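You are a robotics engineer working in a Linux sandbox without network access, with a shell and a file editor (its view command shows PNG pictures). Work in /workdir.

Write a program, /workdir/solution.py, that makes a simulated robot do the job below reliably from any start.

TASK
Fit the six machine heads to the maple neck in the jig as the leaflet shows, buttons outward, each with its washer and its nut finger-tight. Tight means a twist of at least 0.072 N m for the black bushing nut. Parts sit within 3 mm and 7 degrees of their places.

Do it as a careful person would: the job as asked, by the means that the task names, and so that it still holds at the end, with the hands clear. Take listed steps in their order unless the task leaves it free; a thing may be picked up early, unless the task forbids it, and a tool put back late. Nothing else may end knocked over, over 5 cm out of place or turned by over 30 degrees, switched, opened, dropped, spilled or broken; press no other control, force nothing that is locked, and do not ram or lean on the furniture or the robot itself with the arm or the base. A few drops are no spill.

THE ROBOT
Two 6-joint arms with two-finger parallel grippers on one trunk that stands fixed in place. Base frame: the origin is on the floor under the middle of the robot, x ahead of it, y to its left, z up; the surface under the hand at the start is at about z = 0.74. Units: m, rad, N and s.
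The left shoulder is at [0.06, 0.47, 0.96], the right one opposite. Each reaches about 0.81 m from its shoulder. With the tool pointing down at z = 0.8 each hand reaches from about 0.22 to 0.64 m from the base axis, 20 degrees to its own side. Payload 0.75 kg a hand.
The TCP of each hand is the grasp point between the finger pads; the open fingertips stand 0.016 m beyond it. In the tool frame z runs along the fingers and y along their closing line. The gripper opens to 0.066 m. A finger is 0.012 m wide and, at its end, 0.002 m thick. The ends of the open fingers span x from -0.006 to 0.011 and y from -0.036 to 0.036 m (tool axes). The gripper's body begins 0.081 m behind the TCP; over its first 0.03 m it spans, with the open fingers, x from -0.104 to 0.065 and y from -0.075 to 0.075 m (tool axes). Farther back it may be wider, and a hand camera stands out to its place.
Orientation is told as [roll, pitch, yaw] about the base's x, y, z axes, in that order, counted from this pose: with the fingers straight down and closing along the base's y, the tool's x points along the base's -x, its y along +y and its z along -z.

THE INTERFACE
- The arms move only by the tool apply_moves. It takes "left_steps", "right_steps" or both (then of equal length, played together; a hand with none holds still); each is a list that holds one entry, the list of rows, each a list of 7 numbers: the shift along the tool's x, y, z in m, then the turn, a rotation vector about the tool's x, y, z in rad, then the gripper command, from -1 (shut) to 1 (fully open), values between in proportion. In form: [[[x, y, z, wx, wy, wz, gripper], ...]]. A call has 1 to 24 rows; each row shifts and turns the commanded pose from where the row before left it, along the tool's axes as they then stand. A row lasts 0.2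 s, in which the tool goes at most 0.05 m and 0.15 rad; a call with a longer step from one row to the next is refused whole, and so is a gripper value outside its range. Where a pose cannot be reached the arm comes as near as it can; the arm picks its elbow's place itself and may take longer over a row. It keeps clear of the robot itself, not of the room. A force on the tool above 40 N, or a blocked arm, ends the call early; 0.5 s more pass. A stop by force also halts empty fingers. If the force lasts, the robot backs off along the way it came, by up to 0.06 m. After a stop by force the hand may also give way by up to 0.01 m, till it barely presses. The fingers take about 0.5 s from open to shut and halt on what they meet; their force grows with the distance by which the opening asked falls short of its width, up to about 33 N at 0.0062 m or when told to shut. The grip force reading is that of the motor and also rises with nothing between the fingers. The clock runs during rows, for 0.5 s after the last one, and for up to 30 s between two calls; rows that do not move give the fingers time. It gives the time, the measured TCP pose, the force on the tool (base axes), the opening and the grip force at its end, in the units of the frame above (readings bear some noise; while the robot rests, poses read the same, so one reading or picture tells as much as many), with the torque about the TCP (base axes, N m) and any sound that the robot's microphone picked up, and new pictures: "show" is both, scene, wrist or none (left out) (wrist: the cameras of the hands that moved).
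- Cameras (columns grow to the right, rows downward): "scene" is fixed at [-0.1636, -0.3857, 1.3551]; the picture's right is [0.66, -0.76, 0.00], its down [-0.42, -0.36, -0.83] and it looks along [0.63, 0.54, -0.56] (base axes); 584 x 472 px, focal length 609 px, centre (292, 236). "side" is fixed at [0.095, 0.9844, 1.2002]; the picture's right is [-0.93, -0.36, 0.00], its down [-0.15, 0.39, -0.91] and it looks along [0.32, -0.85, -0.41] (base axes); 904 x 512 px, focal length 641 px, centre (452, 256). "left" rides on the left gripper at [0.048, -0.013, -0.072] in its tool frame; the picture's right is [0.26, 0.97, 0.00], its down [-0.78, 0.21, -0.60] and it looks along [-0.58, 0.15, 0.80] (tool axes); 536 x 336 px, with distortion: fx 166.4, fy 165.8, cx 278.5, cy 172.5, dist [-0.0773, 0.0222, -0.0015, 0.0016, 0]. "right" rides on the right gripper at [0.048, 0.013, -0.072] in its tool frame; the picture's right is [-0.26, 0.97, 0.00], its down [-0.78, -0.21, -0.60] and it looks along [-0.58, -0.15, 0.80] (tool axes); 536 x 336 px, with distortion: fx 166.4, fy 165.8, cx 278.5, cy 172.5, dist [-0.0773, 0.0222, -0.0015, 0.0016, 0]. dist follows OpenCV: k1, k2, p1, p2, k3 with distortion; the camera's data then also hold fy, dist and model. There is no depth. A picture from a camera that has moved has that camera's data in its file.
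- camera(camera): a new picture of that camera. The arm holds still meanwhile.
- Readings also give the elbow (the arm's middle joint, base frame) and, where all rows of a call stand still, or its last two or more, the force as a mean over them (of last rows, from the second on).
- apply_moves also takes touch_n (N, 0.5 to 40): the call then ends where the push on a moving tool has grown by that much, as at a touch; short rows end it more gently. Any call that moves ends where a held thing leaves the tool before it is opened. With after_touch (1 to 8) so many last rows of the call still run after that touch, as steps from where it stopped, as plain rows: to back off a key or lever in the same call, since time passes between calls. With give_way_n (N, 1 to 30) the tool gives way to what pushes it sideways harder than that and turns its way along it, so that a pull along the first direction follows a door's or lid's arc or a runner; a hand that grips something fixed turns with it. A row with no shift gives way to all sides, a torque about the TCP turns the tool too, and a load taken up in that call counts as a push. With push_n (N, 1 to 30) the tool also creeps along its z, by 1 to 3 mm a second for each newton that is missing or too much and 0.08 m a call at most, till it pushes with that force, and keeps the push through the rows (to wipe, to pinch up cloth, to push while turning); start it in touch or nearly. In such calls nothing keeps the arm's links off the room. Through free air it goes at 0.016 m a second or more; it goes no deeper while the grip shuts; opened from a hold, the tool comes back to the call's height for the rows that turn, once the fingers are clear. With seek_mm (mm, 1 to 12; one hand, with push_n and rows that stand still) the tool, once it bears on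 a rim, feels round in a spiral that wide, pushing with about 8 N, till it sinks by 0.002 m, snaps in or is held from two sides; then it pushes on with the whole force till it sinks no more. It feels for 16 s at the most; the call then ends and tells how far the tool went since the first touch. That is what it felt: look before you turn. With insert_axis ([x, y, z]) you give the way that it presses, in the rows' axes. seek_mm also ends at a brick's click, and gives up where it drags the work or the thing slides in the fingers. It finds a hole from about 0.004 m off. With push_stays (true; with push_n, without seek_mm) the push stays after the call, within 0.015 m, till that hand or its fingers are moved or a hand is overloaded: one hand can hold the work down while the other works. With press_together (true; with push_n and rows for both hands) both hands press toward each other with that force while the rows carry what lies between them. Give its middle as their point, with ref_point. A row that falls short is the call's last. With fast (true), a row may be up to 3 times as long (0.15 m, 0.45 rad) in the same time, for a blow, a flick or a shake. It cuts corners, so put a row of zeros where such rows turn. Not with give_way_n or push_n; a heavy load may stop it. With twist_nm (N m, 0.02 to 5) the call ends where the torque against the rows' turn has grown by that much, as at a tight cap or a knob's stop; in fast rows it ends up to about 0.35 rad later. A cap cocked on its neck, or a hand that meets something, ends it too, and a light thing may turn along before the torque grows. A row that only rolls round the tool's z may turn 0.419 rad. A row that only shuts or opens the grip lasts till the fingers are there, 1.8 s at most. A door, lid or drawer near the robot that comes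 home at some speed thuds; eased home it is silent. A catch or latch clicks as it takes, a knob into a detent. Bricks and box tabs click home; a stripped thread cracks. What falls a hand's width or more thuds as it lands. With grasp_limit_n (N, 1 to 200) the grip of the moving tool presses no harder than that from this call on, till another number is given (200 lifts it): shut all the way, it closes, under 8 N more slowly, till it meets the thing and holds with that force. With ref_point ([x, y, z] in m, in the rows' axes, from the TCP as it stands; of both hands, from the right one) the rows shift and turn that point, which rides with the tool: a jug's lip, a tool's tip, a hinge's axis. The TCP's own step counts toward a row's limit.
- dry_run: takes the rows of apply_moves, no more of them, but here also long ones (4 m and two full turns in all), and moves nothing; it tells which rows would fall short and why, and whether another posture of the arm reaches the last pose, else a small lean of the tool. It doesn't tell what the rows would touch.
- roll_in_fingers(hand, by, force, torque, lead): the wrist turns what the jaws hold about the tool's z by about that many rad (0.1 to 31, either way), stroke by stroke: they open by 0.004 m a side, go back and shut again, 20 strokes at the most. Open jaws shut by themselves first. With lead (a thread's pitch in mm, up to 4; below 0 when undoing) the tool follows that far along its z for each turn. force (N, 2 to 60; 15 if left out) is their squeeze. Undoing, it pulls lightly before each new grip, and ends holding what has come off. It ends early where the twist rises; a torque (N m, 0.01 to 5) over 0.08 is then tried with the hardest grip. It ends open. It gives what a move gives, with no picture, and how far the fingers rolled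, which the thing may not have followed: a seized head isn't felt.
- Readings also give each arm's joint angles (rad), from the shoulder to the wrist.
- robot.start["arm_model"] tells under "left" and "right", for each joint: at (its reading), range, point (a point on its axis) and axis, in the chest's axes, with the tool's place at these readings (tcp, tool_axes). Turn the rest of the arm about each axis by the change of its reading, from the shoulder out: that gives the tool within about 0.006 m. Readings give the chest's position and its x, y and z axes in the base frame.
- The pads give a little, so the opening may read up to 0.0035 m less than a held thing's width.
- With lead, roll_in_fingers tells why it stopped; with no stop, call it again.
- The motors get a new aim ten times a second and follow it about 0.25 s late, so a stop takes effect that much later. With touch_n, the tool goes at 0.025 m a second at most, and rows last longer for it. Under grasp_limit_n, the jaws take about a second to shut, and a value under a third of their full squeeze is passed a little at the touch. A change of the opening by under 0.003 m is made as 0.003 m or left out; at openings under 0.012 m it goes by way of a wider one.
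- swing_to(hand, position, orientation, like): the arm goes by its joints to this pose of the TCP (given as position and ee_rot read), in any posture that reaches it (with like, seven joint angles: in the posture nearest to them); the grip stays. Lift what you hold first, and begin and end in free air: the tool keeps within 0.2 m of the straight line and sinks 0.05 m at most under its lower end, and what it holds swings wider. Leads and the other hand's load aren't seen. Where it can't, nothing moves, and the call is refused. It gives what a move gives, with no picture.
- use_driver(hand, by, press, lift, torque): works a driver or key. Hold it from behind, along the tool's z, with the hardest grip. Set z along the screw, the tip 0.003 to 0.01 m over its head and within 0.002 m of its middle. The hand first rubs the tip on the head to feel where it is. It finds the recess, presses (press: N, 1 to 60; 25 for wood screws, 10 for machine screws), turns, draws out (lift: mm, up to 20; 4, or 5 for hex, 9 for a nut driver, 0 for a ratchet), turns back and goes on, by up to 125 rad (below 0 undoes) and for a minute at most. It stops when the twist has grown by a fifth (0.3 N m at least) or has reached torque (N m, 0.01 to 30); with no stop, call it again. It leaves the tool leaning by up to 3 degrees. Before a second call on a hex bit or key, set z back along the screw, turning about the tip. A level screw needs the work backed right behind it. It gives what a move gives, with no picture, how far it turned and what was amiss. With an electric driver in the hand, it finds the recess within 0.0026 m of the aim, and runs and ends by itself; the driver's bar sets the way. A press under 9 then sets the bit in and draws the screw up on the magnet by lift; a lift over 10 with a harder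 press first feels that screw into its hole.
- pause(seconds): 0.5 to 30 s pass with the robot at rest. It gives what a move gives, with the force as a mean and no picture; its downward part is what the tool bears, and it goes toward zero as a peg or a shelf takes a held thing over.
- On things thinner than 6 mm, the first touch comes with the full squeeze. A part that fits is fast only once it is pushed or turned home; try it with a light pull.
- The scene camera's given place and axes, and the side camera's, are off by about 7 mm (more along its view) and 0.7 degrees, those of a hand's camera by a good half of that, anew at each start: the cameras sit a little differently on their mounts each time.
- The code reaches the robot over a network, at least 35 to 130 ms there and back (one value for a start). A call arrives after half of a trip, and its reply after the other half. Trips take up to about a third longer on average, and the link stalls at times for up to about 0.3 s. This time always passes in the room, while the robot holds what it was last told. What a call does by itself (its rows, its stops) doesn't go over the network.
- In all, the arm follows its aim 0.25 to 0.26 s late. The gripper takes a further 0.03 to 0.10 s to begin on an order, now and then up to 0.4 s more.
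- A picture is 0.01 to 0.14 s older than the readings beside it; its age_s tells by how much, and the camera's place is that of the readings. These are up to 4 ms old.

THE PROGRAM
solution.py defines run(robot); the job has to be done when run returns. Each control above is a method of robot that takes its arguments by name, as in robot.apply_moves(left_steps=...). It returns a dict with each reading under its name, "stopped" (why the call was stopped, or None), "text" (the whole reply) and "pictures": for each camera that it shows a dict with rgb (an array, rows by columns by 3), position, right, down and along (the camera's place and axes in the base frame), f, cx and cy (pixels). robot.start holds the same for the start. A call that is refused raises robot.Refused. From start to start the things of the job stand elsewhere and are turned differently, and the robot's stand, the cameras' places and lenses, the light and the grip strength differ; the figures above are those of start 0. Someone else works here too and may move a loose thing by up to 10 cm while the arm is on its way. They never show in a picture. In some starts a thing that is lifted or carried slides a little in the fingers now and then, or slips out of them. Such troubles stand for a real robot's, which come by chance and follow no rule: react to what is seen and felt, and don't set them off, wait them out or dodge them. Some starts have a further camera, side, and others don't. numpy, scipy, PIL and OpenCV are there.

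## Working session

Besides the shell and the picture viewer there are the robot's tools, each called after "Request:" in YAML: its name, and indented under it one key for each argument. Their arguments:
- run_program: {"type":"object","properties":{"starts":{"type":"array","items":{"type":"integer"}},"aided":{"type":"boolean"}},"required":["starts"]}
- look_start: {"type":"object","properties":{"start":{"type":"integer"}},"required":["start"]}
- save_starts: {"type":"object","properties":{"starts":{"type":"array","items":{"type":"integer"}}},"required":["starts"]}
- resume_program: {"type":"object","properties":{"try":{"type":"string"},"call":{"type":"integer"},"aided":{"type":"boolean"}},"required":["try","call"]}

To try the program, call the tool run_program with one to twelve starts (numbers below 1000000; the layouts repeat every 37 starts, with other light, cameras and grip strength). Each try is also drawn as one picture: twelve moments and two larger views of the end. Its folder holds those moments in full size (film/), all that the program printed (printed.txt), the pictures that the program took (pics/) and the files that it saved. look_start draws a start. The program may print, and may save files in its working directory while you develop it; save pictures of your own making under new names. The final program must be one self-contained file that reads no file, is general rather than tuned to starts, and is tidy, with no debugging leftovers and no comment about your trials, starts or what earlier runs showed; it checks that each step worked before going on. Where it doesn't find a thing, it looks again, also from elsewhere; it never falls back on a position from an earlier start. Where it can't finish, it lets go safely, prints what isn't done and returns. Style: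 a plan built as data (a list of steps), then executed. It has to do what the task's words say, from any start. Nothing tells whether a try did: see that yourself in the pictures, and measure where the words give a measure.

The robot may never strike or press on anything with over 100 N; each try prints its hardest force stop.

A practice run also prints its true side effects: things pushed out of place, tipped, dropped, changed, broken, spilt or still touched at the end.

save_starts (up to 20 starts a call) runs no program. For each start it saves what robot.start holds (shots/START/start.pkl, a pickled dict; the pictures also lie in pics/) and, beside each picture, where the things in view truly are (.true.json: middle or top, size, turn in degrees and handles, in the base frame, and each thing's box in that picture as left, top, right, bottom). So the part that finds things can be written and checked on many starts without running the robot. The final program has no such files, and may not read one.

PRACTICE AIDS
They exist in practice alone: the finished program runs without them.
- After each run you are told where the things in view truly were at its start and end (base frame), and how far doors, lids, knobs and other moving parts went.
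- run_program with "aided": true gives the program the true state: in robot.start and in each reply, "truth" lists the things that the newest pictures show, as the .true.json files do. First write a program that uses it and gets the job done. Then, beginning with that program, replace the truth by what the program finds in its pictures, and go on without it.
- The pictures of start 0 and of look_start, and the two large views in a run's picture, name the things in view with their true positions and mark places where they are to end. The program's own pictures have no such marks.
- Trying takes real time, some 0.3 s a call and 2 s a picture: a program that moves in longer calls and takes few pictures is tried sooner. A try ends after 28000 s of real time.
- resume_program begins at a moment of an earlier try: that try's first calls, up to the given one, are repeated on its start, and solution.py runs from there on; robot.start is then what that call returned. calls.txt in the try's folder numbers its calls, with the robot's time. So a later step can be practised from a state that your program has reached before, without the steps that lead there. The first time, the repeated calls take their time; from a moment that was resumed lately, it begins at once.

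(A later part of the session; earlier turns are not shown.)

View /workdir/v/m0.png

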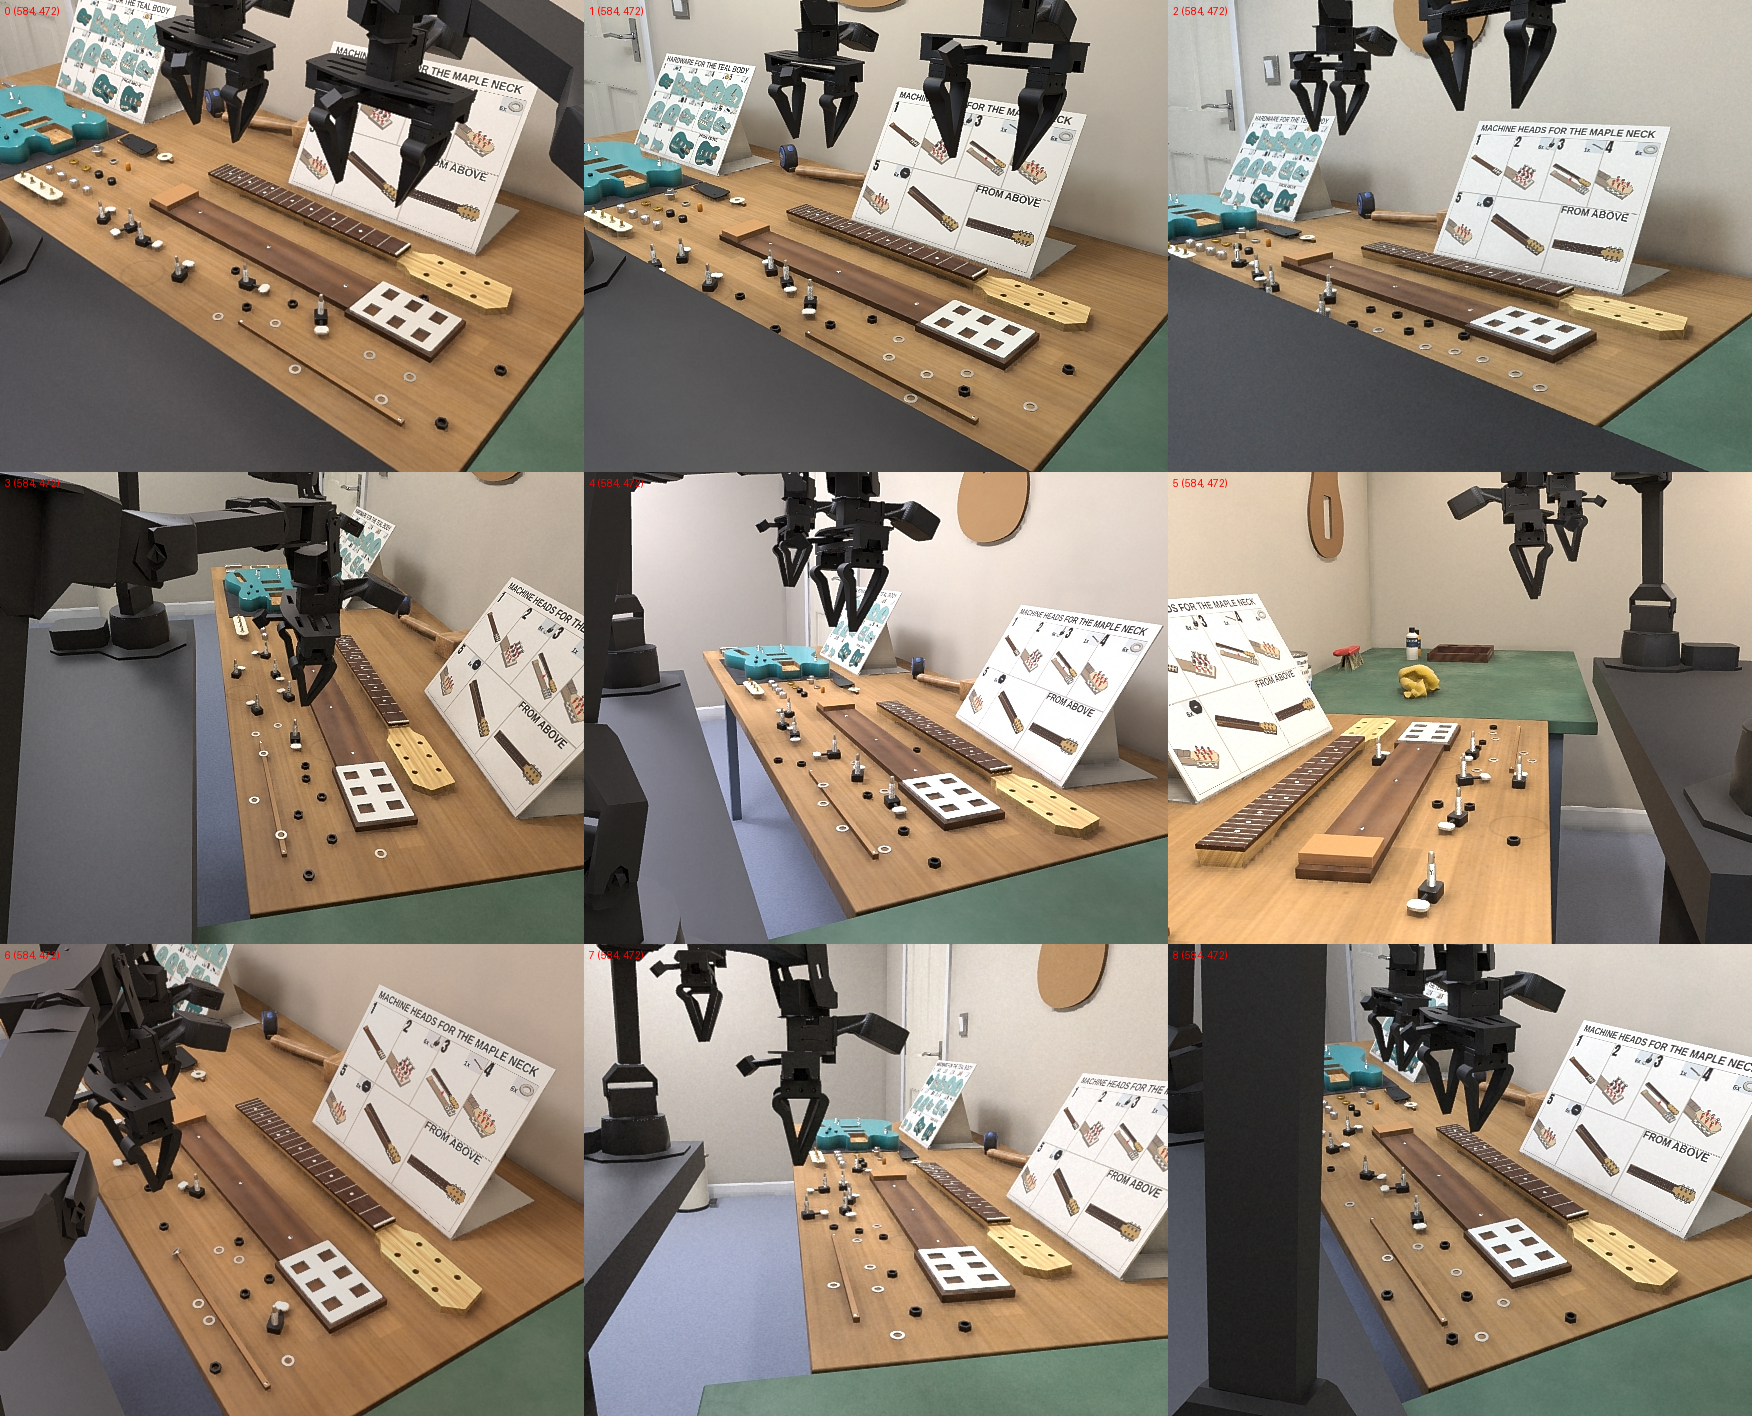

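```bash
cd /workdir && cat > stat.py <<'E'
import json,glob,pickle,numpy as np
import collections
allp=collections.defaultdict(list)
for i in range(37):
    things={}
    for f in glob.glob(f'shots/{i}/pics/*.true.json'):
        for t in json.load(open(f))['things']:
            things[(t['name'],tuple(t['centre']))]=t
    s=pickle.load(open(f'shots/{i}/start.pkl','rb'))
    c=collections.Counter(k[0] for k in things)
    n=[t for t in things.values() if 'neck' in t['name']][0]
    print(i,n['centre'],n['yaw'],n['size'],n['foot_top_z'],dict(c).values(),s['left_position'],s['chest position'], s['arm_model']['left']['point'][1])
    for t in things.values():
        allp[t['name']].append((i,*t['centre'],t['yaw'],t['tilt'],*t['foot_top_z'],*t['size']))
for k,v in allp.items():
    v=np.array(v);print(k,len(v));print(' min',v.min(0));print(' max',v.max(0))
    for r in v:
        if r[5]>0 or r[6]>np.median(v[v[:,0]==r[0],6])+0.001: print('   odd',r)
pickle.dump(dict(allp),open('v/allp.pkl','wb'))
E
mv stat.py st.py; python3 st.py; python3 -c "import matplotlib; print(matplotlib.__version__)"; pip list 2>/dev/null
```

```text
0 [0.592, 0.18, 0.753] -90.0 [0.662, 0.074, 0.027] [0.74, 0.767] dict_values([1, 6, 6, 3]) [0.2649, 0.1162, 1.0814] [-0.0, 0.0, 0.96] [0.06, 0.47, 0.0]
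1 [0.6, 0.222, 0.753] -91.0 [0.662, 0.074, 0.027] [0.74, 0.767] dict_values([1, 6, 6, 3]) [0.353, 0.2234, 1.0277] [0.0001, -0.0001, 0.9599] [0.06, 0.47, 0.0]
2 [0.598, 0.178, 0.753] -89.0 [0.662, 0.074, 0.027] [0.74, 0.767] dict_values([1, 6, 6, 3]) [0.352, 0.2865, 1.0264] [-0.0001, 0.0001, 0.9599] [0.06, 0.47, 0.0]
3 [0.575, 0.27, 0.753] -91.0 [0.662, 0.074, 0.027] [0.74, 0.767] dict_values([1, 6, 6, 3]) [0.4052, 0.3064, 0.9984] [0.0, 0.0, 0.96] [0.06, 0.47, 0.0]
4 [0.635, 0.08, 0.753] -90.0 [0.662, 0.074, 0.027] [0.74, 0.767] dict_values([1, 6, 6, 3]) [0.3564, 0.2174, 1.0637] [-0.0001, 0.0001, 0.9601] [0.06, 0.47, 0.0]
5 [0.636, 0.128, 0.753] -91.0 [0.662, 0.074, 0.027] [0.74, 0.767] dict_values([1, 6, 6, 3]) [0.3241, 0.1388, 1.0297] [0.0001, -0.0, 0.96] [0.06, 0.47, 0.0]
6 [0.651, 0.089, 0.753] -90.0 [0.662, 0.074, 0.027] [0.74, 0.767] dict_values([1, 6, 6, 3]) [0.3796, 0.173, 0.9974] [-0.0001, -0.0001, 0.9601] [0.06, 0.47, 0.0]
7 [0.734, 0.256, 0.753] -89.0 [0.662, 0.074, 0.027] [0.74, 0.767] dict_values([1, 6, 6, 3]) [0.2633, 0.1202, 1.0811] [-0.0, -0.0, 0.9601] [0.06, 0.47, 0.0]
8 [0.589, 0.118, 0.753] -88.0 [0.662, 0.074, 0.027] [0.74, 0.767] dict_values([1, 6, 6, 3]) [0.3707, 0.1909, 0.9944] [0.0, 0.0001, 0.9599] [0.06, 0.47, 0.0]
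9 [0.684, 0.269, 0.753] -90.0 [0.662, 0.074, 0.027] [0.74, 0.767] dict_values([1, 6, 6, 3]) [0.3515, 0.3431, 1.0305] [-0.0001, 0.0001, 0.9599] [0.06, 0.47, 0.0]
10 [0.531, 0.169, 0.753] -92.0 [0.662, 0.074, 0.027] [0.74, 0.767] dict_values([1, 6, 6, 3]) [0.3567, 0.4229, 1.0272] [0.0, -0.0001, 0.9599] [0.06, 0.47, 0.0]
11 [0.655, 0.177, 0.753] -89.0 [0.662, 0.074, 0.027] [0.74, 0.767] dict_values([1, 6, 6, 3]) [0.3748, 0.2737, 0.9868] [0.0001, -0.0, 0.9602] [0.06, 0.47, 0.0]
12 [0.637, 0.219, 0.753] -86.0 [0.662, 0.074, 0.027] [0.74, 0.767] dict_values([1, 6, 6, 3]) [0.2706, 0.1027, 1.0731] [0.0001, -0.0, 0.9599] [0.06, 0.47, 0.0]
13 [0.597, 0.258, 0.753] -88.0 [0.662, 0.074, 0.027] [0.74, 0.767] dict_values([1, 6, 6, 3]) [0.3847, 0.2575, 0.9879] [0.0001, 0.0, 0.9599] [0.06, 0.47, 0.0]
14 [0.588, 0.143, 0.753] -89.0 [0.662, 0.074, 0.027] [0.74, 0.767] dict_values([1, 6, 6, 3]) [0.3603, 0.2099, 1.0419] [-0.0, -0.0001, 0.96] [0.06, 0.47, 0.0]
15 [0.551, 0.174, 0.753] -90.0 [0.662, 0.074, 0.027] [0.74, 0.767] dict_values([1, 6, 6, 3]) [0.3812, 0.1684, 0.9786] [-0.0002, 0.0002, 0.9601] [0.06, 0.47, 0.0]
16 [0.592, 0.256, 0.753] -89.0 [0.662, 0.074, 0.027] [0.74, 0.767] dict_values([1, 6, 6, 3]) [0.3999, 0.3231, 0.9825] [-0.0, -0.0001, 0.96] [0.06, 0.47, 0.0]
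17 [0.671, 0.176, 0.753] -88.0 [0.662, 0.074, 0.027] [0.74, 0.767] dict_values([1, 6, 6, 3]) [0.3643, 0.2038, 1.0004] [0.0, 0.0001, 0.9602] [0.06, 0.47, 0.0]
18 [0.589, 0.158, 0.753] -86.0 [0.662, 0.074, 0.027] [0.74, 0.767] dict_values([1, 6, 6, 3]) [0.3945, 0.2512, 1.0205] [-0.0001, -0.0, 0.9599] [0.06, 0.47, 0.0]
19 [0.642, 0.138, 0.753] -92.0 [0.662, 0.074, 0.027] [0.74, 0.767] dict_values([1, 6, 6, 3]) [0.3914, 0.1432, 0.9776] [0.0001, 0.0001, 0.96] [0.06, 0.47, 0.0]
20 [0.534, 0.248, 0.753] -87.0 [0.662, 0.074, 0.027] [0.74, 0.767] dict_values([1, 6, 6, 3]) [0.3543, 0.221, 1.0437] [-0.0001, 0.0, 0.9601] [0.06, 0.47, 0.0]
21 [0.606, 0.23, 0.753] -90.0 [0.662, 0.074, 0.027] [0.74, 0.767] dict_values([1, 6, 6, 3]) [0.3393, 0.0971, 1.0313] [-0.0001, 0.0001, 0.9601] [0.06, 0.47, 0.0]
22 [0.622, 0.248, 0.753] -91.0 [0.662, 0.074, 0.027] [0.74, 0.767] dict_values([1, 6, 6, 3]) [0.351, 0.2266, 1.0459] [0.0, -0.0001, 0.9601] [0.06, 0.47, 0.0]
23 [0.689, 0.128, 0.753] -89.0 [0.662, 0.074, 0.027] [0.74, 0.767] dict_values([1, 6, 6, 3]) [0.3158, 0.1573, 1.04] [0.0001, 0.0002, 0.9599] [0.06, 0.47, 0.0]
24 [0.538, 0.158, 0.753] -92.0 [0.662, 0.074, 0.027] [0.74, 0.767] dict_values([1, 6, 6, 3]) [0.3311, 0.122, 0.9896] [0.0, 0.0, 0.9597] [0.06, 0.47, 0.0]
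25 [0.684, 0.216, 0.753] -91.0 [0.662, 0.074, 0.027] [0.74, 0.767] dict_values([1, 6, 6, 3]) [0.3909, 0.2894, 1.0073] [0.0, -0.0001, 0.96] [0.06, 0.47, 0.0]
26 [0.561, 0.003, 0.753] -88.0 [0.662, 0.074, 0.027] [0.74, 0.767] dict_values([1, 6, 6, 3]) [0.3089, 0.1727, 1.0787] [0.0001, 0.0, 0.9599] [0.06, 0.47, 0.0]
27 [0.693, 0.229, 0.753] -89.0 [0.662, 0.074, 0.027] [0.74, 0.767] dict_values([1, 6, 6, 3]) [0.4419, 0.3081, 0.9885] [0.0002, 0.0001, 0.96] [0.06, 0.47, 0.0]
28 [0.6, 0.116, 0.753] -91.0 [0.662, 0.074, 0.027] [0.74, 0.767] dict_values([1, 6, 6, 3]) [0.3259, 0.1354, 1.0285] [-0.0001, 0.0002, 0.9601] [0.06, 0.47, 0.0]
29 [0.589, 0.222, 0.753] -92.0 [0.662, 0.074, 0.027] [0.74, 0.767] dict_values([1, 6, 6, 3]) [0.3429, 0.2379, 1.038] [0.0, 0.0001, 0.9599] [0.06, 0.47, 0.0]
30 [0.57, 0.095, 0.753] -88.0 [0.662, 0.074, 0.027] [0.74, 0.767] dict_values([1, 6, 6, 3]) [0.3459, 0.0691, 1.0219] [-0.0, 0.0001, 0.9598] [0.06, 0.47, 0.0]
31 [0.626, 0.265, 0.753] -88.0 [0.662, 0.074, 0.027] [0.74, 0.767] dict_values([1, 6, 6, 3]) [0.4288, 0.3687, 1.0041] [-0.0002, -0.0, 0.96] [0.06, 0.47, 0.0]
32 [0.573, 0.335, 0.753] -87.0 [0.662, 0.074, 0.027] [0.74, 0.767] dict_values([1, 6, 6, 3]) [0.3366, 0.2471, 1.077] [0.0, -0.0001, 0.96] [0.06, 0.47, 0.0]
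33 [0.637, 0.102, 0.753] -87.0 [0.662, 0.074, 0.027] [0.74, 0.767] dict_values([1, 6, 6, 3]) [0.3673, 0.1982, 0.9939] [-0.0, 0.0, 0.9601] [0.06, 0.47, 0.0]
34 [0.589, 0.311, 0.753] -88.0 [0.662, 0.074, 0.027] [0.74, 0.767] dict_values([1, 6, 6, 3]) [0.3433, 0.3847, 0.9882] [0.0, 0.0001, 0.96] [0.06, 0.47, 0.0]
35 [0.597, 0.044, 0.753] -89.0 [0.662, 0.074, 0.027] [0.74, 0.767] dict_values([1, 6, 6, 3]) [0.3428, 0.0815, 0.9809] [-0.0, -0.0, 0.96] [0.06, 0.47, 0.0]
36 [0.685, 0.206, 0.753] -90.0 [0.662, 0.074, 0.027] [0.74, 0.767] dict_values([1, 6, 6, 3]) [0.3049, 0.1798, 1.0802] [0.0, -0.0, 0.96] [0.06, 0.47, 0.0]
maple guitar neck 37
 min [ 0.00e+00  5.31e-01  3.00e-03  7.53e-01 -9.20e+01  0.00e+00  7.40e-01
  7.67e-01  6.62e-01  7.40e-02  2.70e-02]
 max [ 3.60e+01  7.34e-01  3.35e-01  7.53e-01 -8.60e+01  0.00e+00  7.40e-01
  7.67e-01  6.62e-01  7.40e-02  2.70e-02]
black machine head 222
 min [ 0.00e+00  2.53e-01 -1.11e-01  7.63e-01 -1.79e+02  0.00e+00  7.40e-01
  7.87e-01  2.10e-02  5.20e-02  4.70e-02]
 max [3.60e+01 5.66e-01 6.57e-01 7.63e-01 1.80e+02 0.00e+00 7.40e-01 7.87e-01
 2.10e-02 5.20e-02 4.70e-02]
steel washer 222
 min [ 0.00e+00  2.18e-01 -2.47e-01  7.41e-01  5.10e+01  0.00e+00  7.38e-01
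  7.42e-01  1.80e-02  1.80e-02  2.00e-03]
 max [3.60e+01 5.31e-01 2.84e-01 7.49e-01 1.27e+02 4.20e+01 7.48e-01 7.55e-01
 1.80e-02 1.80e-02 2.00e-03]
   odd [3.00e+00 2.98e-01 9.50e-02 7.49e-01 9.30e+01 0.00e+00 7.48e-01 7.50e-01
 1.80e-02 1.80e-02 2.00e-03]
   odd [ 3.00e+00  2.99e-01 -1.14e-01  7.49e-01  9.20e+01  0.00e+00  7.48e-01
  7.50e-01  1.80e-02  1.80e-02  2.00e-03]
   odd [4.00e+00 3.48e-01 1.70e-02 7.49e-01 9.00e+01 0.00e+00 7.48e-01 7.50e-01
 1.80e-02 1.80e-02 2.00e-03]
   odd [6.00e+00 3.45e-01 8.90e-02 7.46e-01 8.80e+01 4.20e+01 7.38e-01 7.55e-01
 1.80e-02 1.80e-02 2.00e-03]
   odd [1.10e+01 3.47e-01 1.04e-01 7.49e-01 8.80e+01 0.00e+00 7.48e-01 7.50e-01
 1.80e-02 1.80e-02 2.00e-03]
   odd [1.10e+01 3.47e-01 4.70e-02 7.49e-01 8.50e+01 0.00e+00 7.48e-01 7.50e-01
 1.80e-02 1.80e-02 2.00e-03]
   odd [ 1.20e+01  3.46e-01 -4.10e-02  7.49e-01  9.10e+01  0.00e+00  7.48e-01
  7.50e-01  1.80e-02  1.80e-02  2.00e-03]
   odd [1.30e+01 2.98e-01 4.60e-02 7.49e-01 8.60e+01 0.00e+00 7.48e-01 7.50e-01
 1.80e-02 1.80e-02 2.00e-03]
   odd [1.70e+01 3.98e-01 1.90e-02 7.49e-01 9.00e+01 0.00e+00 7.48e-01 7.50e-01
 1.80e-02 1.80e-02 2.00e-03]
   odd [ 1.70e+01  3.98e-01 -4.20e-02  7.49e-01  9.40e+01  0.00e+00  7.48e-01
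  7.50e-01  1.80e-02  1.80e-02  2.00e-03]
   odd [ 1.70e+01  3.98e-01 -7.70e-02  7.49e-01  9.00e+01  0.00e+00  7.48e-01
  7.50e-01  1.80e-02  1.80e-02  2.00e-03]
   odd [1.80e+01 2.96e-01 5.40e-02 7.49e-01 9.10e+01 0.00e+00 7.48e-01 7.50e-01
 1.80e-02 1.80e-02 2.00e-03]
   odd [ 2.00e+01  2.38e-01 -9.50e-02  7.45e-01  1.01e+02  3.20e+01  7.39e-01
  7.52e-01  1.80e-02  1.80e-02  2.00e-03]
   odd [2.40e+01 2.46e-01 3.70e-02 7.49e-01 8.90e+01 0.00e+00 7.48e-01 7.50e-01
 1.80e-02 1.80e-02 2.00e-03]
   odd [2.70e+01 3.98e-01 6.30e-02 7.49e-01 8.90e+01 0.00e+00 7.48e-01 7.50e-01
 1.80e-02 1.80e-02 2.00e-03]
   odd [2.90e+01 2.98e-01 6.90e-02 7.49e-01 9.00e+01 0.00e+00 7.48e-01 7.50e-01
 1.80e-02 1.80e-02 2.00e-03]
   odd [ 2.90e+01  2.98e-01 -3.70e-02  7.49e-01  8.60e+01  0.00e+00  7.48e-01
  7.50e-01  1.80e-02  1.80e-02  2.00e-03]
   odd [3.20e+01 2.99e-01 1.76e-01 7.49e-01 8.70e+01 0.00e+00 7.48e-01 7.50e-01
 1.80e-02 1.80e-02 2.00e-03]
   odd [3.30e+01 3.48e-01 2.30e-02 7.49e-01 9.10e+01 0.00e+00 7.48e-01 7.50e-01
 1.80e-02 1.80e-02 2.00e-03]
   odd [3.40e+01 2.97e-01 7.90e-02 7.49e-01 9.30e+01 0.00e+00 7.48e-01 7.50e-01
 1.80e-02 1.80e-02 2.00e-03]
   odd [ 3.50e+01  2.98e-01 -1.29e-01  7.49e-01  9.00e+01  0.00e+00  7.48e-01
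  7.50e-01  1.80e-02  1.80e-02  2.00e-03]
   odd [ 3.50e+01  2.97e-01 -2.31e-01  7.49e-01  8.20e+01  0.00e+00  7.48e-01
  7.50e-01  1.80e-02  1.80e-02  2.00e-03]
black bushing nut 111
 min [ 0.00e+00  2.09e-01 -2.68e-01  7.43e-01 -1.79e+02  0.00e+00  7.40e-01
  7.47e-01  1.40e-02  1.60e-02  7.00e-03]
 max [3.60e+01 5.86e-01 5.29e-01 7.43e-01 1.79e+02 0.00e+00 7.40e-01 7.47e-01
 1.40e-02 1.60e-02 7.00e-03]Traceback (most recent call last):
  File "<string>", line 1, in <module>
    import matplotlib; print(matplotlib.__version__)
    ^^^^^^^^^^^^^^^^^
ModuleNotFoundError: No module named 'matplotlib'
```

View /workdir/v/m1.png

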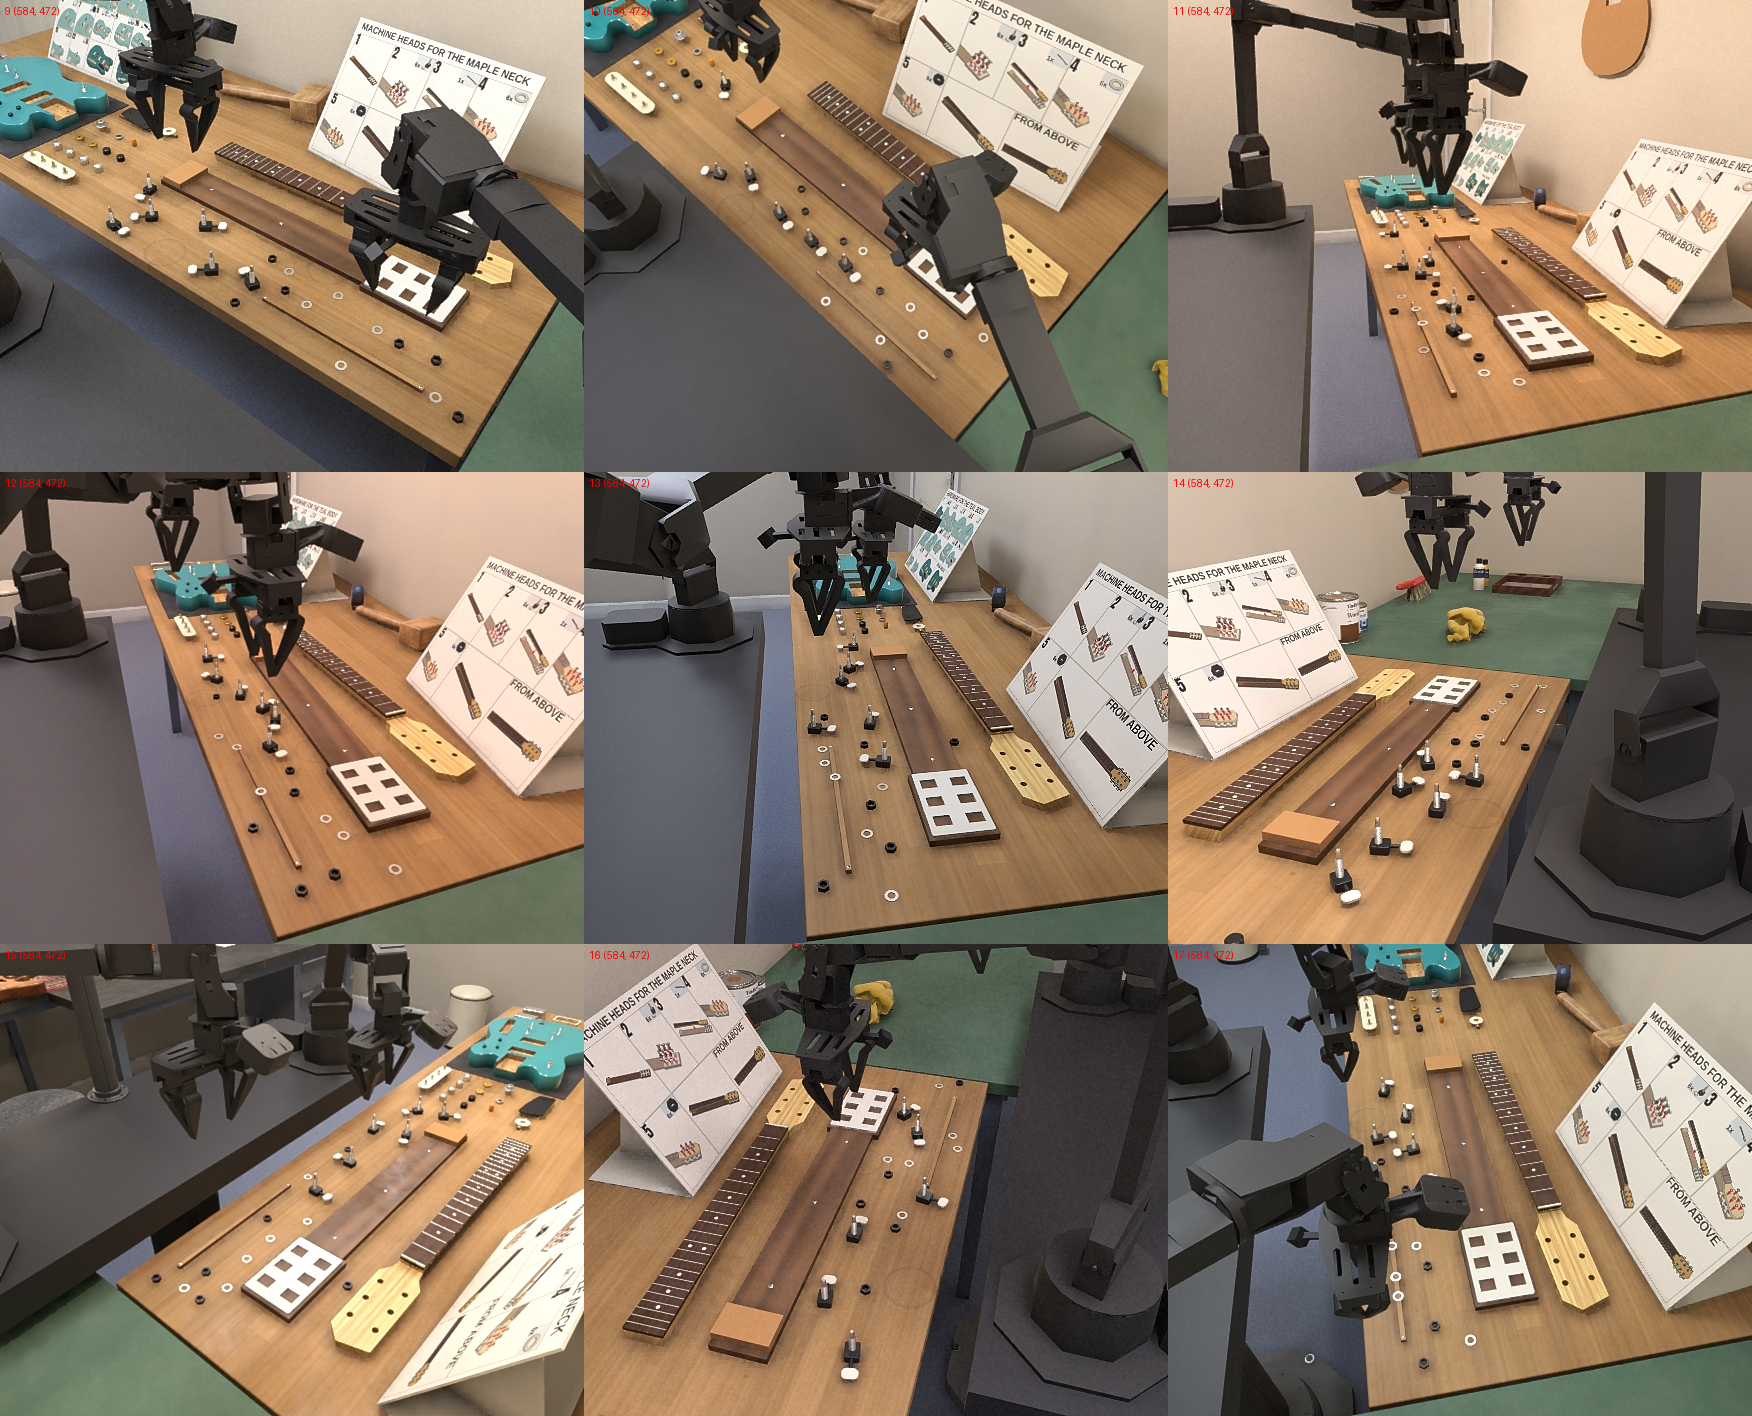

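```bash
cd /workdir && cat > solution.py <<'E'
import numpy as np, pickle, time, os, sys
from scipy.spatial.transform import Rotation as Rot
R0=np.diag([-1.,1,-1])
def rmat(rpy): return Rot.from_euler('xyz',rpy).as_matrix()@R0
LOG=[]
def run(robot):
    print(os.getcwd(), os.listdir('.'), sys.version, [m for m in dir(robot) if not m.startswith('_')])
    st={'r':robot.start}
    cmd={h:(np.array(robot.start[h+'_position']),rmat(robot.start[h+'_ee_rot'])) for h in('left','right')}
    def go(h,p,rpy,g=1,show=None,**kw):
        p=np.array(p,float);R=rmat(rpy)
        p0,Ra=cmd[h]
        rv=Rot.from_matrix(Ra.T@R).as_rotvec()
        n=int(max(1,np.ceil(np.linalg.norm(p-p0)/0.04),np.ceil(np.linalg.norm(rv)/0.14)))
        rows=[];Rc=Ra
        for i in range(n):
            rows.append([*(Rc.T@(p-p0)/n),*(rv/n),g]);Rc=Rc@Rot.from_rotvec(rv/n).as_matrix()
        rows.append([0]*6+[g])
        t=time.time()
        a={h+'_steps':[[list(map(float,r)) for r in rows]]}
        if show:a['show']=show
        r=robot.apply_moves(**a,**kw)
        cmd[h]=(p,R)
        print(h,'t',r['t'],'err',np.round((np.array(r[h+'_position'])-p)*1000,1),np.round(np.array(r[h+'_ee_rot'])-rpy,3),r[h+'_ft_force'],r[h+'_gripper_width'],r['stopped'],round(time.time()-t,1))
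        LOG.append((h,p,rpy,r))
        return r
    r=go('left',[0.35,0.35,0.95],[0,0,0],show='wrist')
    print(r['text']); print(r.keys())
    go('right',[0.45,-0.05,0.92],[0,0,0],show='wrist')
    go('right',[0.48,-0.05,0.83],[0,0,0],show='wrist')
    go('right',[0.48,-0.05,0.80],[0,0,0],g=-0.4,show='wrist')
    for i in range(5): go('right',[0.48+0.001*(i+1),-0.05,0.80],[0,0,0],g=-0.4)
    for i in range(5): go('right',[0.485-0.001*(i+1),-0.05,0.80],[0,0,0],g=-0.4)
    for i in range(5): go('right',[0.48,-0.05+0.001*(i+1),0.80],[0,0,0],g=-0.4)
    for i in range(5): go('right',[0.48,-0.045-0.001*(i+1),0.80],[0,0,0],g=-0.4)
    go('right',[0.48,-0.05,0.80],[0,0,0],g=-1,show='wrist')
    go('right',[0.373,0.043,0.85],[0,0,0],g=1,show='wrist')
    go('right',[0.37,-0.048,0.85],[0,0,0],g=1)
    go('right',[0.37,-0.048,0.785],[0,0,0],g=0,show='wrist')
    go('right',[0.37,-0.048,0.85],[0,0,0],g=1)
    r=go('right',[0.57,-0.07,0.83],[0,0,0],g=1,show='both')
    print(r['text'])
    pickle.dump(LOG,open('log.pkl','wb'))
E
```

```text
(no output)
```

Request:
run_program:
  starts: [0]
  aided: true

```text
start 0: the program ran to its end; ended at 34 s after 30 calls; force stops 0; side effects: none; picture: runs/003_start0/film.png
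truly, at the start (base frame, m): maple guitar neck middle [0.592, 0.18, 0.753], turned -90.0 degrees; black machine head middle [0.371, 0.18, 0.763], turned -167.0 degrees; steel washer middle [0.286, 0.175, 0.741], turned 82.0 degrees; black machine head middle [0.343, 0.553, 0.763], turned -58.0 degrees; steel washer middle [0.332, 0.098, 0.741], turned 90.0 degrees; black machine head middle [0.335, 0.483, 0.763], turned 79.0 degrees; steel washer middle [0.37, -0.048, 0.741], turned 105.0 degrees; black machine head middle [0.323, 0.3, 0.763], turned -69.0 degrees; steel washer middle [0.372, -0.113, 0.741], turned 55.0 degrees; black machine head middle [0.337, 0.412, 0.763], turned -165.0 degrees; steel washer middle [0.281, 0.013, 0.741], turned 95.0 degrees; black machine head middle [0.373, 0.043, 0.763], turned 131.0 degrees; steel washer middle [0.314, -0.106, 0.741], turned 92.0 degrees; black bushing nut middle [0.328, 0.155, 0.743], turned -115.0 degrees; black bushing nut middle [0.383, 0.237, 0.743], turned -56.0 degrees; black bushing nut middle [0.381, 0.106, 0.743], turned 37.0 degrees
truly, at the end (base frame, m): maple guitar neck middle [0.592, 0.18, 0.753], turned -90.0 degrees; black machine head middle [0.371, 0.18, 0.763], turned -167.0 degrees; steel washer middle [0.286, 0.175, 0.741], turned 82.0 degrees; black machine head middle [0.343, 0.553, 0.763], turned -58.0 degrees; steel washer middle [0.332, 0.098, 0.741], turned 90.0 degrees; black machine head middle [0.335, 0.483, 0.763], turned 79.0 degrees; steel washer middle [0.37, -0.048, 0.741], turned 105.0 degrees; black machine head middle [0.323, 0.3, 0.763], turned -69.0 degrees; steel washer middle [0.372, -0.113, 0.741], turned 55.0 degrees; black machine head middle [0.337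, 0.412, 0.763], turned -165.0 degrees; steel washer middle [0.281, 0.013, 0.741], turned 95.0 degrees; black machine head middle [0.373, 0.043, 0.763], turned 131.0 degrees; steel washer middle [0.314, -0.106, 0.741], turned 92.0 degrees; black bushing nut middle [0.328, 0.155, 0.743], turned -115.0 degrees; black bushing nut middle [0.383, 0.237, 0.743], turned -56.0 degrees; black bushing nut middle [0.381, 0.106, 0.743], turned 37.0 degrees
  ] [11.8, 11.0, -0.8] 0.0197 None 0.4
right t 16.8 err [ 0.1  0.2 -6.9] [-0.009  0.011  0.   ] [10.4, 9.3, -1.2] 0.0197 None 0.4
right t 17.7 err [ 0.  -0.8 -6.9] [-0.009  0.011  0.   ] [8.9, 9.2, -0.8] 0.0197 None 0.8
right t 18.7 err [-0.1 -0.8 -6.2] [-0.007  0.011  0.   ] [-9.5, -9.7, -0.2] 0.0197 None 0.5
right t 19.6 err [ 0.8  0.2 -2.2] [-0.002  0.005 -0.002] [-12.4, -11.8, 0.5] 0.0197 None 0.5
right t 20.6 err [ 0.7  0.  -1.2] [ 0.     0.004 -0.002] [-12.4, -12.2, 0.5] 0.0197 None 0.5
right t 21.6 err [0.8 0.5 0.7] [ 0.002  0.002 -0.002] [-12.5, -14.5, 1.3] 0.0197 None 0.4
right t 22.5 err [0.8 1.5 0.7] [ 0.002  0.002 -0.002] [-7.3, -7.1, 0.6] 0.0197 None 0.4
right t 23.5 err [0.7 2.5 0.6] [ 0.002  0.002 -0.002] [-4.0, -3.2, 1.0] 0.0197 None 0.6
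right t 24.5 err [-0.3  2.2 -2.8] [-0.003  0.005 -0.002] [7.1, 8.9, 0.3] 0.0197 None 0.4
right t 25.4 err [-2.2  1.  -8.9] [-0.01   0.013 -0.002] [12.6, 12.4, -2.3] 0.0197 None 0.4
right t 26.4 err [ -3.9   0.4 -12.5] [-0.015  0.018 -0.002] [15.1, 16.5, -3.4] 0.0197 None 0.4
right t 27.6 err [ -3.    0.1 -12.8] [-0.014  0.02  -0.001] [14.9, 15.7, -2.5] 0.0 None 0.9
right t 28.9 err [ 2.1 -2.8 -1.7] [0.002 0.    0.005] [-2.9, -5.3, 0.9] 0.0657 None 1.1
right t 30.4 err [  2.   -5.9 -13.1] [-0.019  0.014 -0.005] [9.7, 12.1, -2.2] 0.0657 None 0.7
right t 31.6 err [ 4.6 -3.3  4.9] [ 0.008 -0.007 -0.002] [1.7, 3.1, 3.1] 0.0328 None 1.2
right t 32.8 err [ -0.8  -7.2 -15.4] [-0.019  0.019 -0.002] [-0.5, -0.6, -5.0] 0.0657 None 0.5
right t 34.2 err [-63.9   5.5   8.5] [ 0.01  -0.003 -0.005] [-4.3, -4.3, 0.8] 0.0657 None 1.5
t: 34.2
left_position: [0.3498, 0.3476, 0.9489]
left_ee_rot: [-0.01, 0.003, 0.0]
left_ft_force: [2.4, -0.4, 0.4]
left_torque: [0.04, 0.0, 0.0]
left_gripper_width: 0.0659
left_grasp_force: 0.1
left_joint angles: [0.393, -0.075, 0.0, 2.037, 0.012, 1.178, 0.387]
left_elbow: [0.0942, 0.456, 1.264]
right_position: [0.5061, -0.0645, 0.8385]
right_ee_rot: [0.01, -0.003, -0.005]
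right_ft_force: [-4.3, -4.3, 0.8]
right_torque: [0.1, -0.06, -0.02]
right_gripper_width: 0.0657
right_grasp_force: 0.1
right_joint angles: [0.737, 1.222, 0.0, 0.246, 0.005, 1.665, 0.74]
right_elbow: [0.2841, -0.2671, 1.0069]
right hand out of reach, approached as far as the arm can: row 4 (row 4: joint 2 at its end (1 is at the shoulder); short by 0.004 m and 0.0 rad)
right joints allow a turn about the tool's z of: [2.269, -3.665]
chest position: [-0.0, 0.0, 0.96]
chest axes: [[1.0, 0.0, 0.0], [0.0, 1.0, 0.0], [0.0, 0.0, 1.0]]
```

```bash
cd /workdir; ls; ls -R tr* | head -60
```

```text
pics
runs
shots
solution.py
st.py
start0
vls: cannot access 'tr*': No such file or directory
```

```bash
cd /workdir; ls -R runs | head -60; cat runs/003_start0/printed.txt | head -60; head -5 runs/003_start0/calls.txt
```

```text
runs:
003_start0

runs/003_start0:
calls.txt
film
film.png
log.pkl
pics
printed.txt
solution.py

runs/003_start0/film:
00_0s.png
01_6s.png
02_6s.png
03_11s.png
04_17s.png
05_23s.png
06_23s.png
07_28s.png
08_33s.png
09_34s.png
10_34s.png
11_34s.png

runs/003_start0/pics:
000_left.json
000_left.png
000_right.json
000_right.png
000_scene.json
000_scene.png
000_side.json
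000_side.png
001_left.json
001_left.png
002_right.json
002_right.png
003_right.json
003_right.png
005_right.json
005_right.png
029_right.json
029_right.png
031_right.json
031_right.png
033_right.json
033_right.png
036_right.json
036_right.png
036_scene.json
036_scene.png
/workdir/runs/003_start0 ['.link', 'solution.py', 'printed.txt', 'pics'] 3.13.15 (main, Aug  5 2026, 12:25:43) [GCC 15.3.0] ['Refused', 'start']
left t 2.4 err [ 0.6 -3.2 -1.1] [-0.009  0.005 -0.002] [6.7, -2.1, 1.0] 0.0659 None 1.8
t: 2.4
left_position: [0.3506, 0.3468, 0.9489]
left_ee_rot: [-0.009, 0.005, -0.002]
left_ft_force: [6.7, -2.1, 1.0]
left_torque: [0.13, 0.16, 0.02]
left_gripper_width: 0.0659
left_grasp_force: 0.0
left_joint angles: [0.394, -0.068, 0.0, 2.032, 0.01, 1.182, 0.387]
left_elbow: [0.0962, 0.4549, 1.2631]
right_position: [0.2708, -0.1004, 1.0769]
right_ee_rot: [-0.014, 0.007, 0.004]
right_ft_force: [0.4, 0.2, 0.6]
right_torque: [-0.04, -0.02, -0.03]
right_gripper_width: 0.0659
right_grasp_force: 0.0
right_joint angles: [1.052, 0.25, 0.0, 1.187, 0.0, 1.723, 1.049]
right_elbow: [0.1249, -0.3561, 1.236]
left joints allow a turn about the tool's z of: [3.316, -2.618]
chest position: [-0.0, 0.0, 0.96]
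chest axes: [[1.0, 0.0, 0.0], [0.0, 1.0, 0.0], [0.0, 0.0, 1.0]]
dict_keys(['stopped', 'text', 't', 'left_position', 'left_ee_rot', 'left_ft_force', 'left_torque', 'left_gripper_width', 'left_grasp_force', 'left_joint angles', 'left_elbow', 'right_position', 'right_ee_rot', 'right_ft_force', 'right_torque', 'right_gripper_width', 'right_grasp_force', 'right_joint angles', 'right_elbow', "left joints allow a turn about the tool's z of", 'chest position', 'chest axes', 'truth', 'pictures'])
right t 4.6 err [-0.2  1.7  2. ] [ 0.     0.    -0.002] [-12.7, -14.7, -3.7] 0.0659 None 1.6
right t 6.0 err [-3.8  0.9  1.9] [-0.007  0.007  0.   ] [-13.2, -12.9, 0.6] 0.0659 None 1.4
right t 6.9 err [-1.3  3.8  7. ] [ 0.007 -0.004  0.   ] [0.8, 1.3, 3.0] 0.0197 None 1.0
right t 7.9 err [-2.6  3.2  3.6] [0.004 0.    0.   ] [-7.8, -7.1, 2.3] 0.0197 None 0.4
right t 8.8 err [-2.8  3.1  1.4] [0.002 0.002 0.   ] [-13.7, -14.0, 0.4] 0.0197 None 0.4
right t 9.8 err [-1.8  3.   1.2] [ 0.002  0.002 -0.002] [-14.1, -13.9, 1.3] 0.0197 None 0.5
right t 11.0 err [-2.1  3.2  1.4] [0.002 0.002 0.   ] [-9.2, -9.2, 0.6] 0.0197 None 0.7
right t 11.9 err [-2.5  3.3  0.7] [0.002 0.002 0.   ] [-13.3, -13.8, 0.3] 0.0197 None 0.6
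right t 12.9 err [-1.4  3.3  0.8] [0.002 0.002 0.   ] [-13.2, -13.0, 0.9] 0.0197 None 0.4
right t 13.9 err [-1.   2.3 -0.6] [0.    0.004 0.   ] [7.0, 6.6, 0.6] 0.0197 None 0.5
right t 14.8 err [ 0.1  2.4 -1.7] [0.    0.004 0.   ] [7.0, 7.2, 0.8] 0.0197 None 0.4
right t 15.8 err [-0.9  0.2 -6.8] [-0.009  0.011  0.   ] [11.8, 11.0, -0.8] 0.0197 None 0.4
right t 16.8 err [ 0.1  0.2 -6.9] [-0.009  0.011  0.   ] [10.4, 9.3, -1.2] 0.0197 None 0.4
right t 17.7 err [ 0.  -0.8 -6.9] [-0.009  0.011  0.   ] [8.9, 9.2, -0.8] 0.0197 None 0.8
right t 18.7 err [-0.1 -0.8 -6.2] [-0.007  0.011  0.   ] [-9.5, -9.7, -0.2] 0.0197 None 0.5
right t 19.6 err [ 0.8  0.2 -2.2] [-0.002  0.005 -0.002] [-12.4, -11.8, 0.5] 0.0197 None 0.5
right t 20.6 err [ 0.7  0.  -1.2] [ 0.     0.004 -0.002] [-12.4, -12.2, 0.5] 0.0197 None 0.5
right t 21.6 err [0.8 0.5 0.7] [ 0.002  0.002 -0.002] [-12.5, -14.5, 1.3] 0.0197 None 0.4
right t 22.5 err [0.8 1.5 0.7] [ 0.002  0.002 -0.002] [-7.3, -7.1, 0.6] 0.0197 None 0.4
right t 23.5 err [0.7 2.5 0.6] [ 0.002  0.002 -0.002] [-4.0, -3.2, 1.0] 0.0197 None 0.6
right t 24.5 err [-0.3  2.2 -2.8] [-0.003  0.005 -0.002] [7.1, 8.9, 0.3] 0.0197 None 0.4
right t 25.4 err [-2.2  1.  -8.9] [-0.01   0.013 -0.002] [12.6, 12.4, -2.3] 0.0197 None 0.4
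right t 26.4 err [ -3.9   0.4 -12.5] [-0.015  0.018 -0.002] [15.1, 16.5, -3.4] 0.0197 None 0.4
right t 27.6 err [ -3.    0.1 -12.8] [-0.014  0.02  -0.001] [14.9, 15.7, -2.5] 0.0 None 0.9
right t 28.9 err [ 2.1 -2.8 -1.7] [0.002 0.    0.005] [-2.9, -5.3, 0.9] 0.0657 None 1.1
right t 30.4 err [  2.   -5.9 -13.1] [-0.019  0.014 -0.005] [9.7, 12.1, -2.2] 0.0657 None 0.7
right t 31.6 err [ 4.6 -3.3  4.9] [ 0.008 -0.007 -0.002] [1.7, 3.1, 3.1] 0.0328 None 1.2
right t 32.8 err [ -0.8  -7.2 -15.4] [-0.019  0.019 -0.002] [-0.5, -0.6, -5.0] 0.0657 None 0.5
right t 34.2 err [-63.9   5.5   8.5] [ 0.01  -0.003 -0.005] [-4.3, -4.3, 0.8] 0.0657 None 1.5
t: 34.2
left_position: [0.3498, 0.3476, 0.9489]
left_ee_rot: [-0.01, 0.003, 0.0]
left_ft_force: [2.4, -0.4, 0.4]
left_torque: [0.04, 0.0, 0.0]
left_gripper_width: 0.0659
left_grasp_force: 0.1
left_joint angles: [0.393, -0.075, 0.0, 2.037, 0.012, 1.178, 0.387]
1 2.4 s apply_moves
2 4.6 s apply_moves
3 6.0 s apply_moves
4 6.9 s apply_moves
5 7.9 s apply_moves
```

```bash
cd /workdir; cat > mont.py <<'E'
import sys
from PIL import Image, ImageDraw
def mont(files,out,cols=2,scale=1.5,crop=None):
    ims=[]
    for f in files:
        im=Image.open(f).convert('RGB') if isinstance(f,str) else Image.fromarray(f)
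        if crop: im=im.crop(crop)
        im=im.resize((int(im.width*scale),int(im.height*scale)),Image.BICUBIC)
        if isinstance(f,str): ImageDraw.Draw(im).text((3,3),f.split('/')[-1],fill=(255,0,0))
        ims.append(im)
    w=max(i.width for i in ims);h=max(i.height for i in ims)
    W=Image.new('RGB',(w*cols,h*((len(ims)+cols-1)//cols)))
    for j,im in enumerate(ims): W.paste(im,((j%cols)*w,(j//cols)*h))
    W.save(out)
if __name__=='__main__':
    crop=eval(sys.argv[3]); mont(sys.argv[4:],'v/a.png',int(sys.argv[1]),float(sys.argv[2]),crop)
E
cd runs/003_start0/pics; python3 -c "
import sys; sys.path.insert(0,'/workdir')
from mont import mont
mont(['002_right.png','003_right.png','005_right.png','029_right.png','031_right.png','033_right.png'],'/workdir/v/a.png',2,1.7)"
```

```text
(no output)
```

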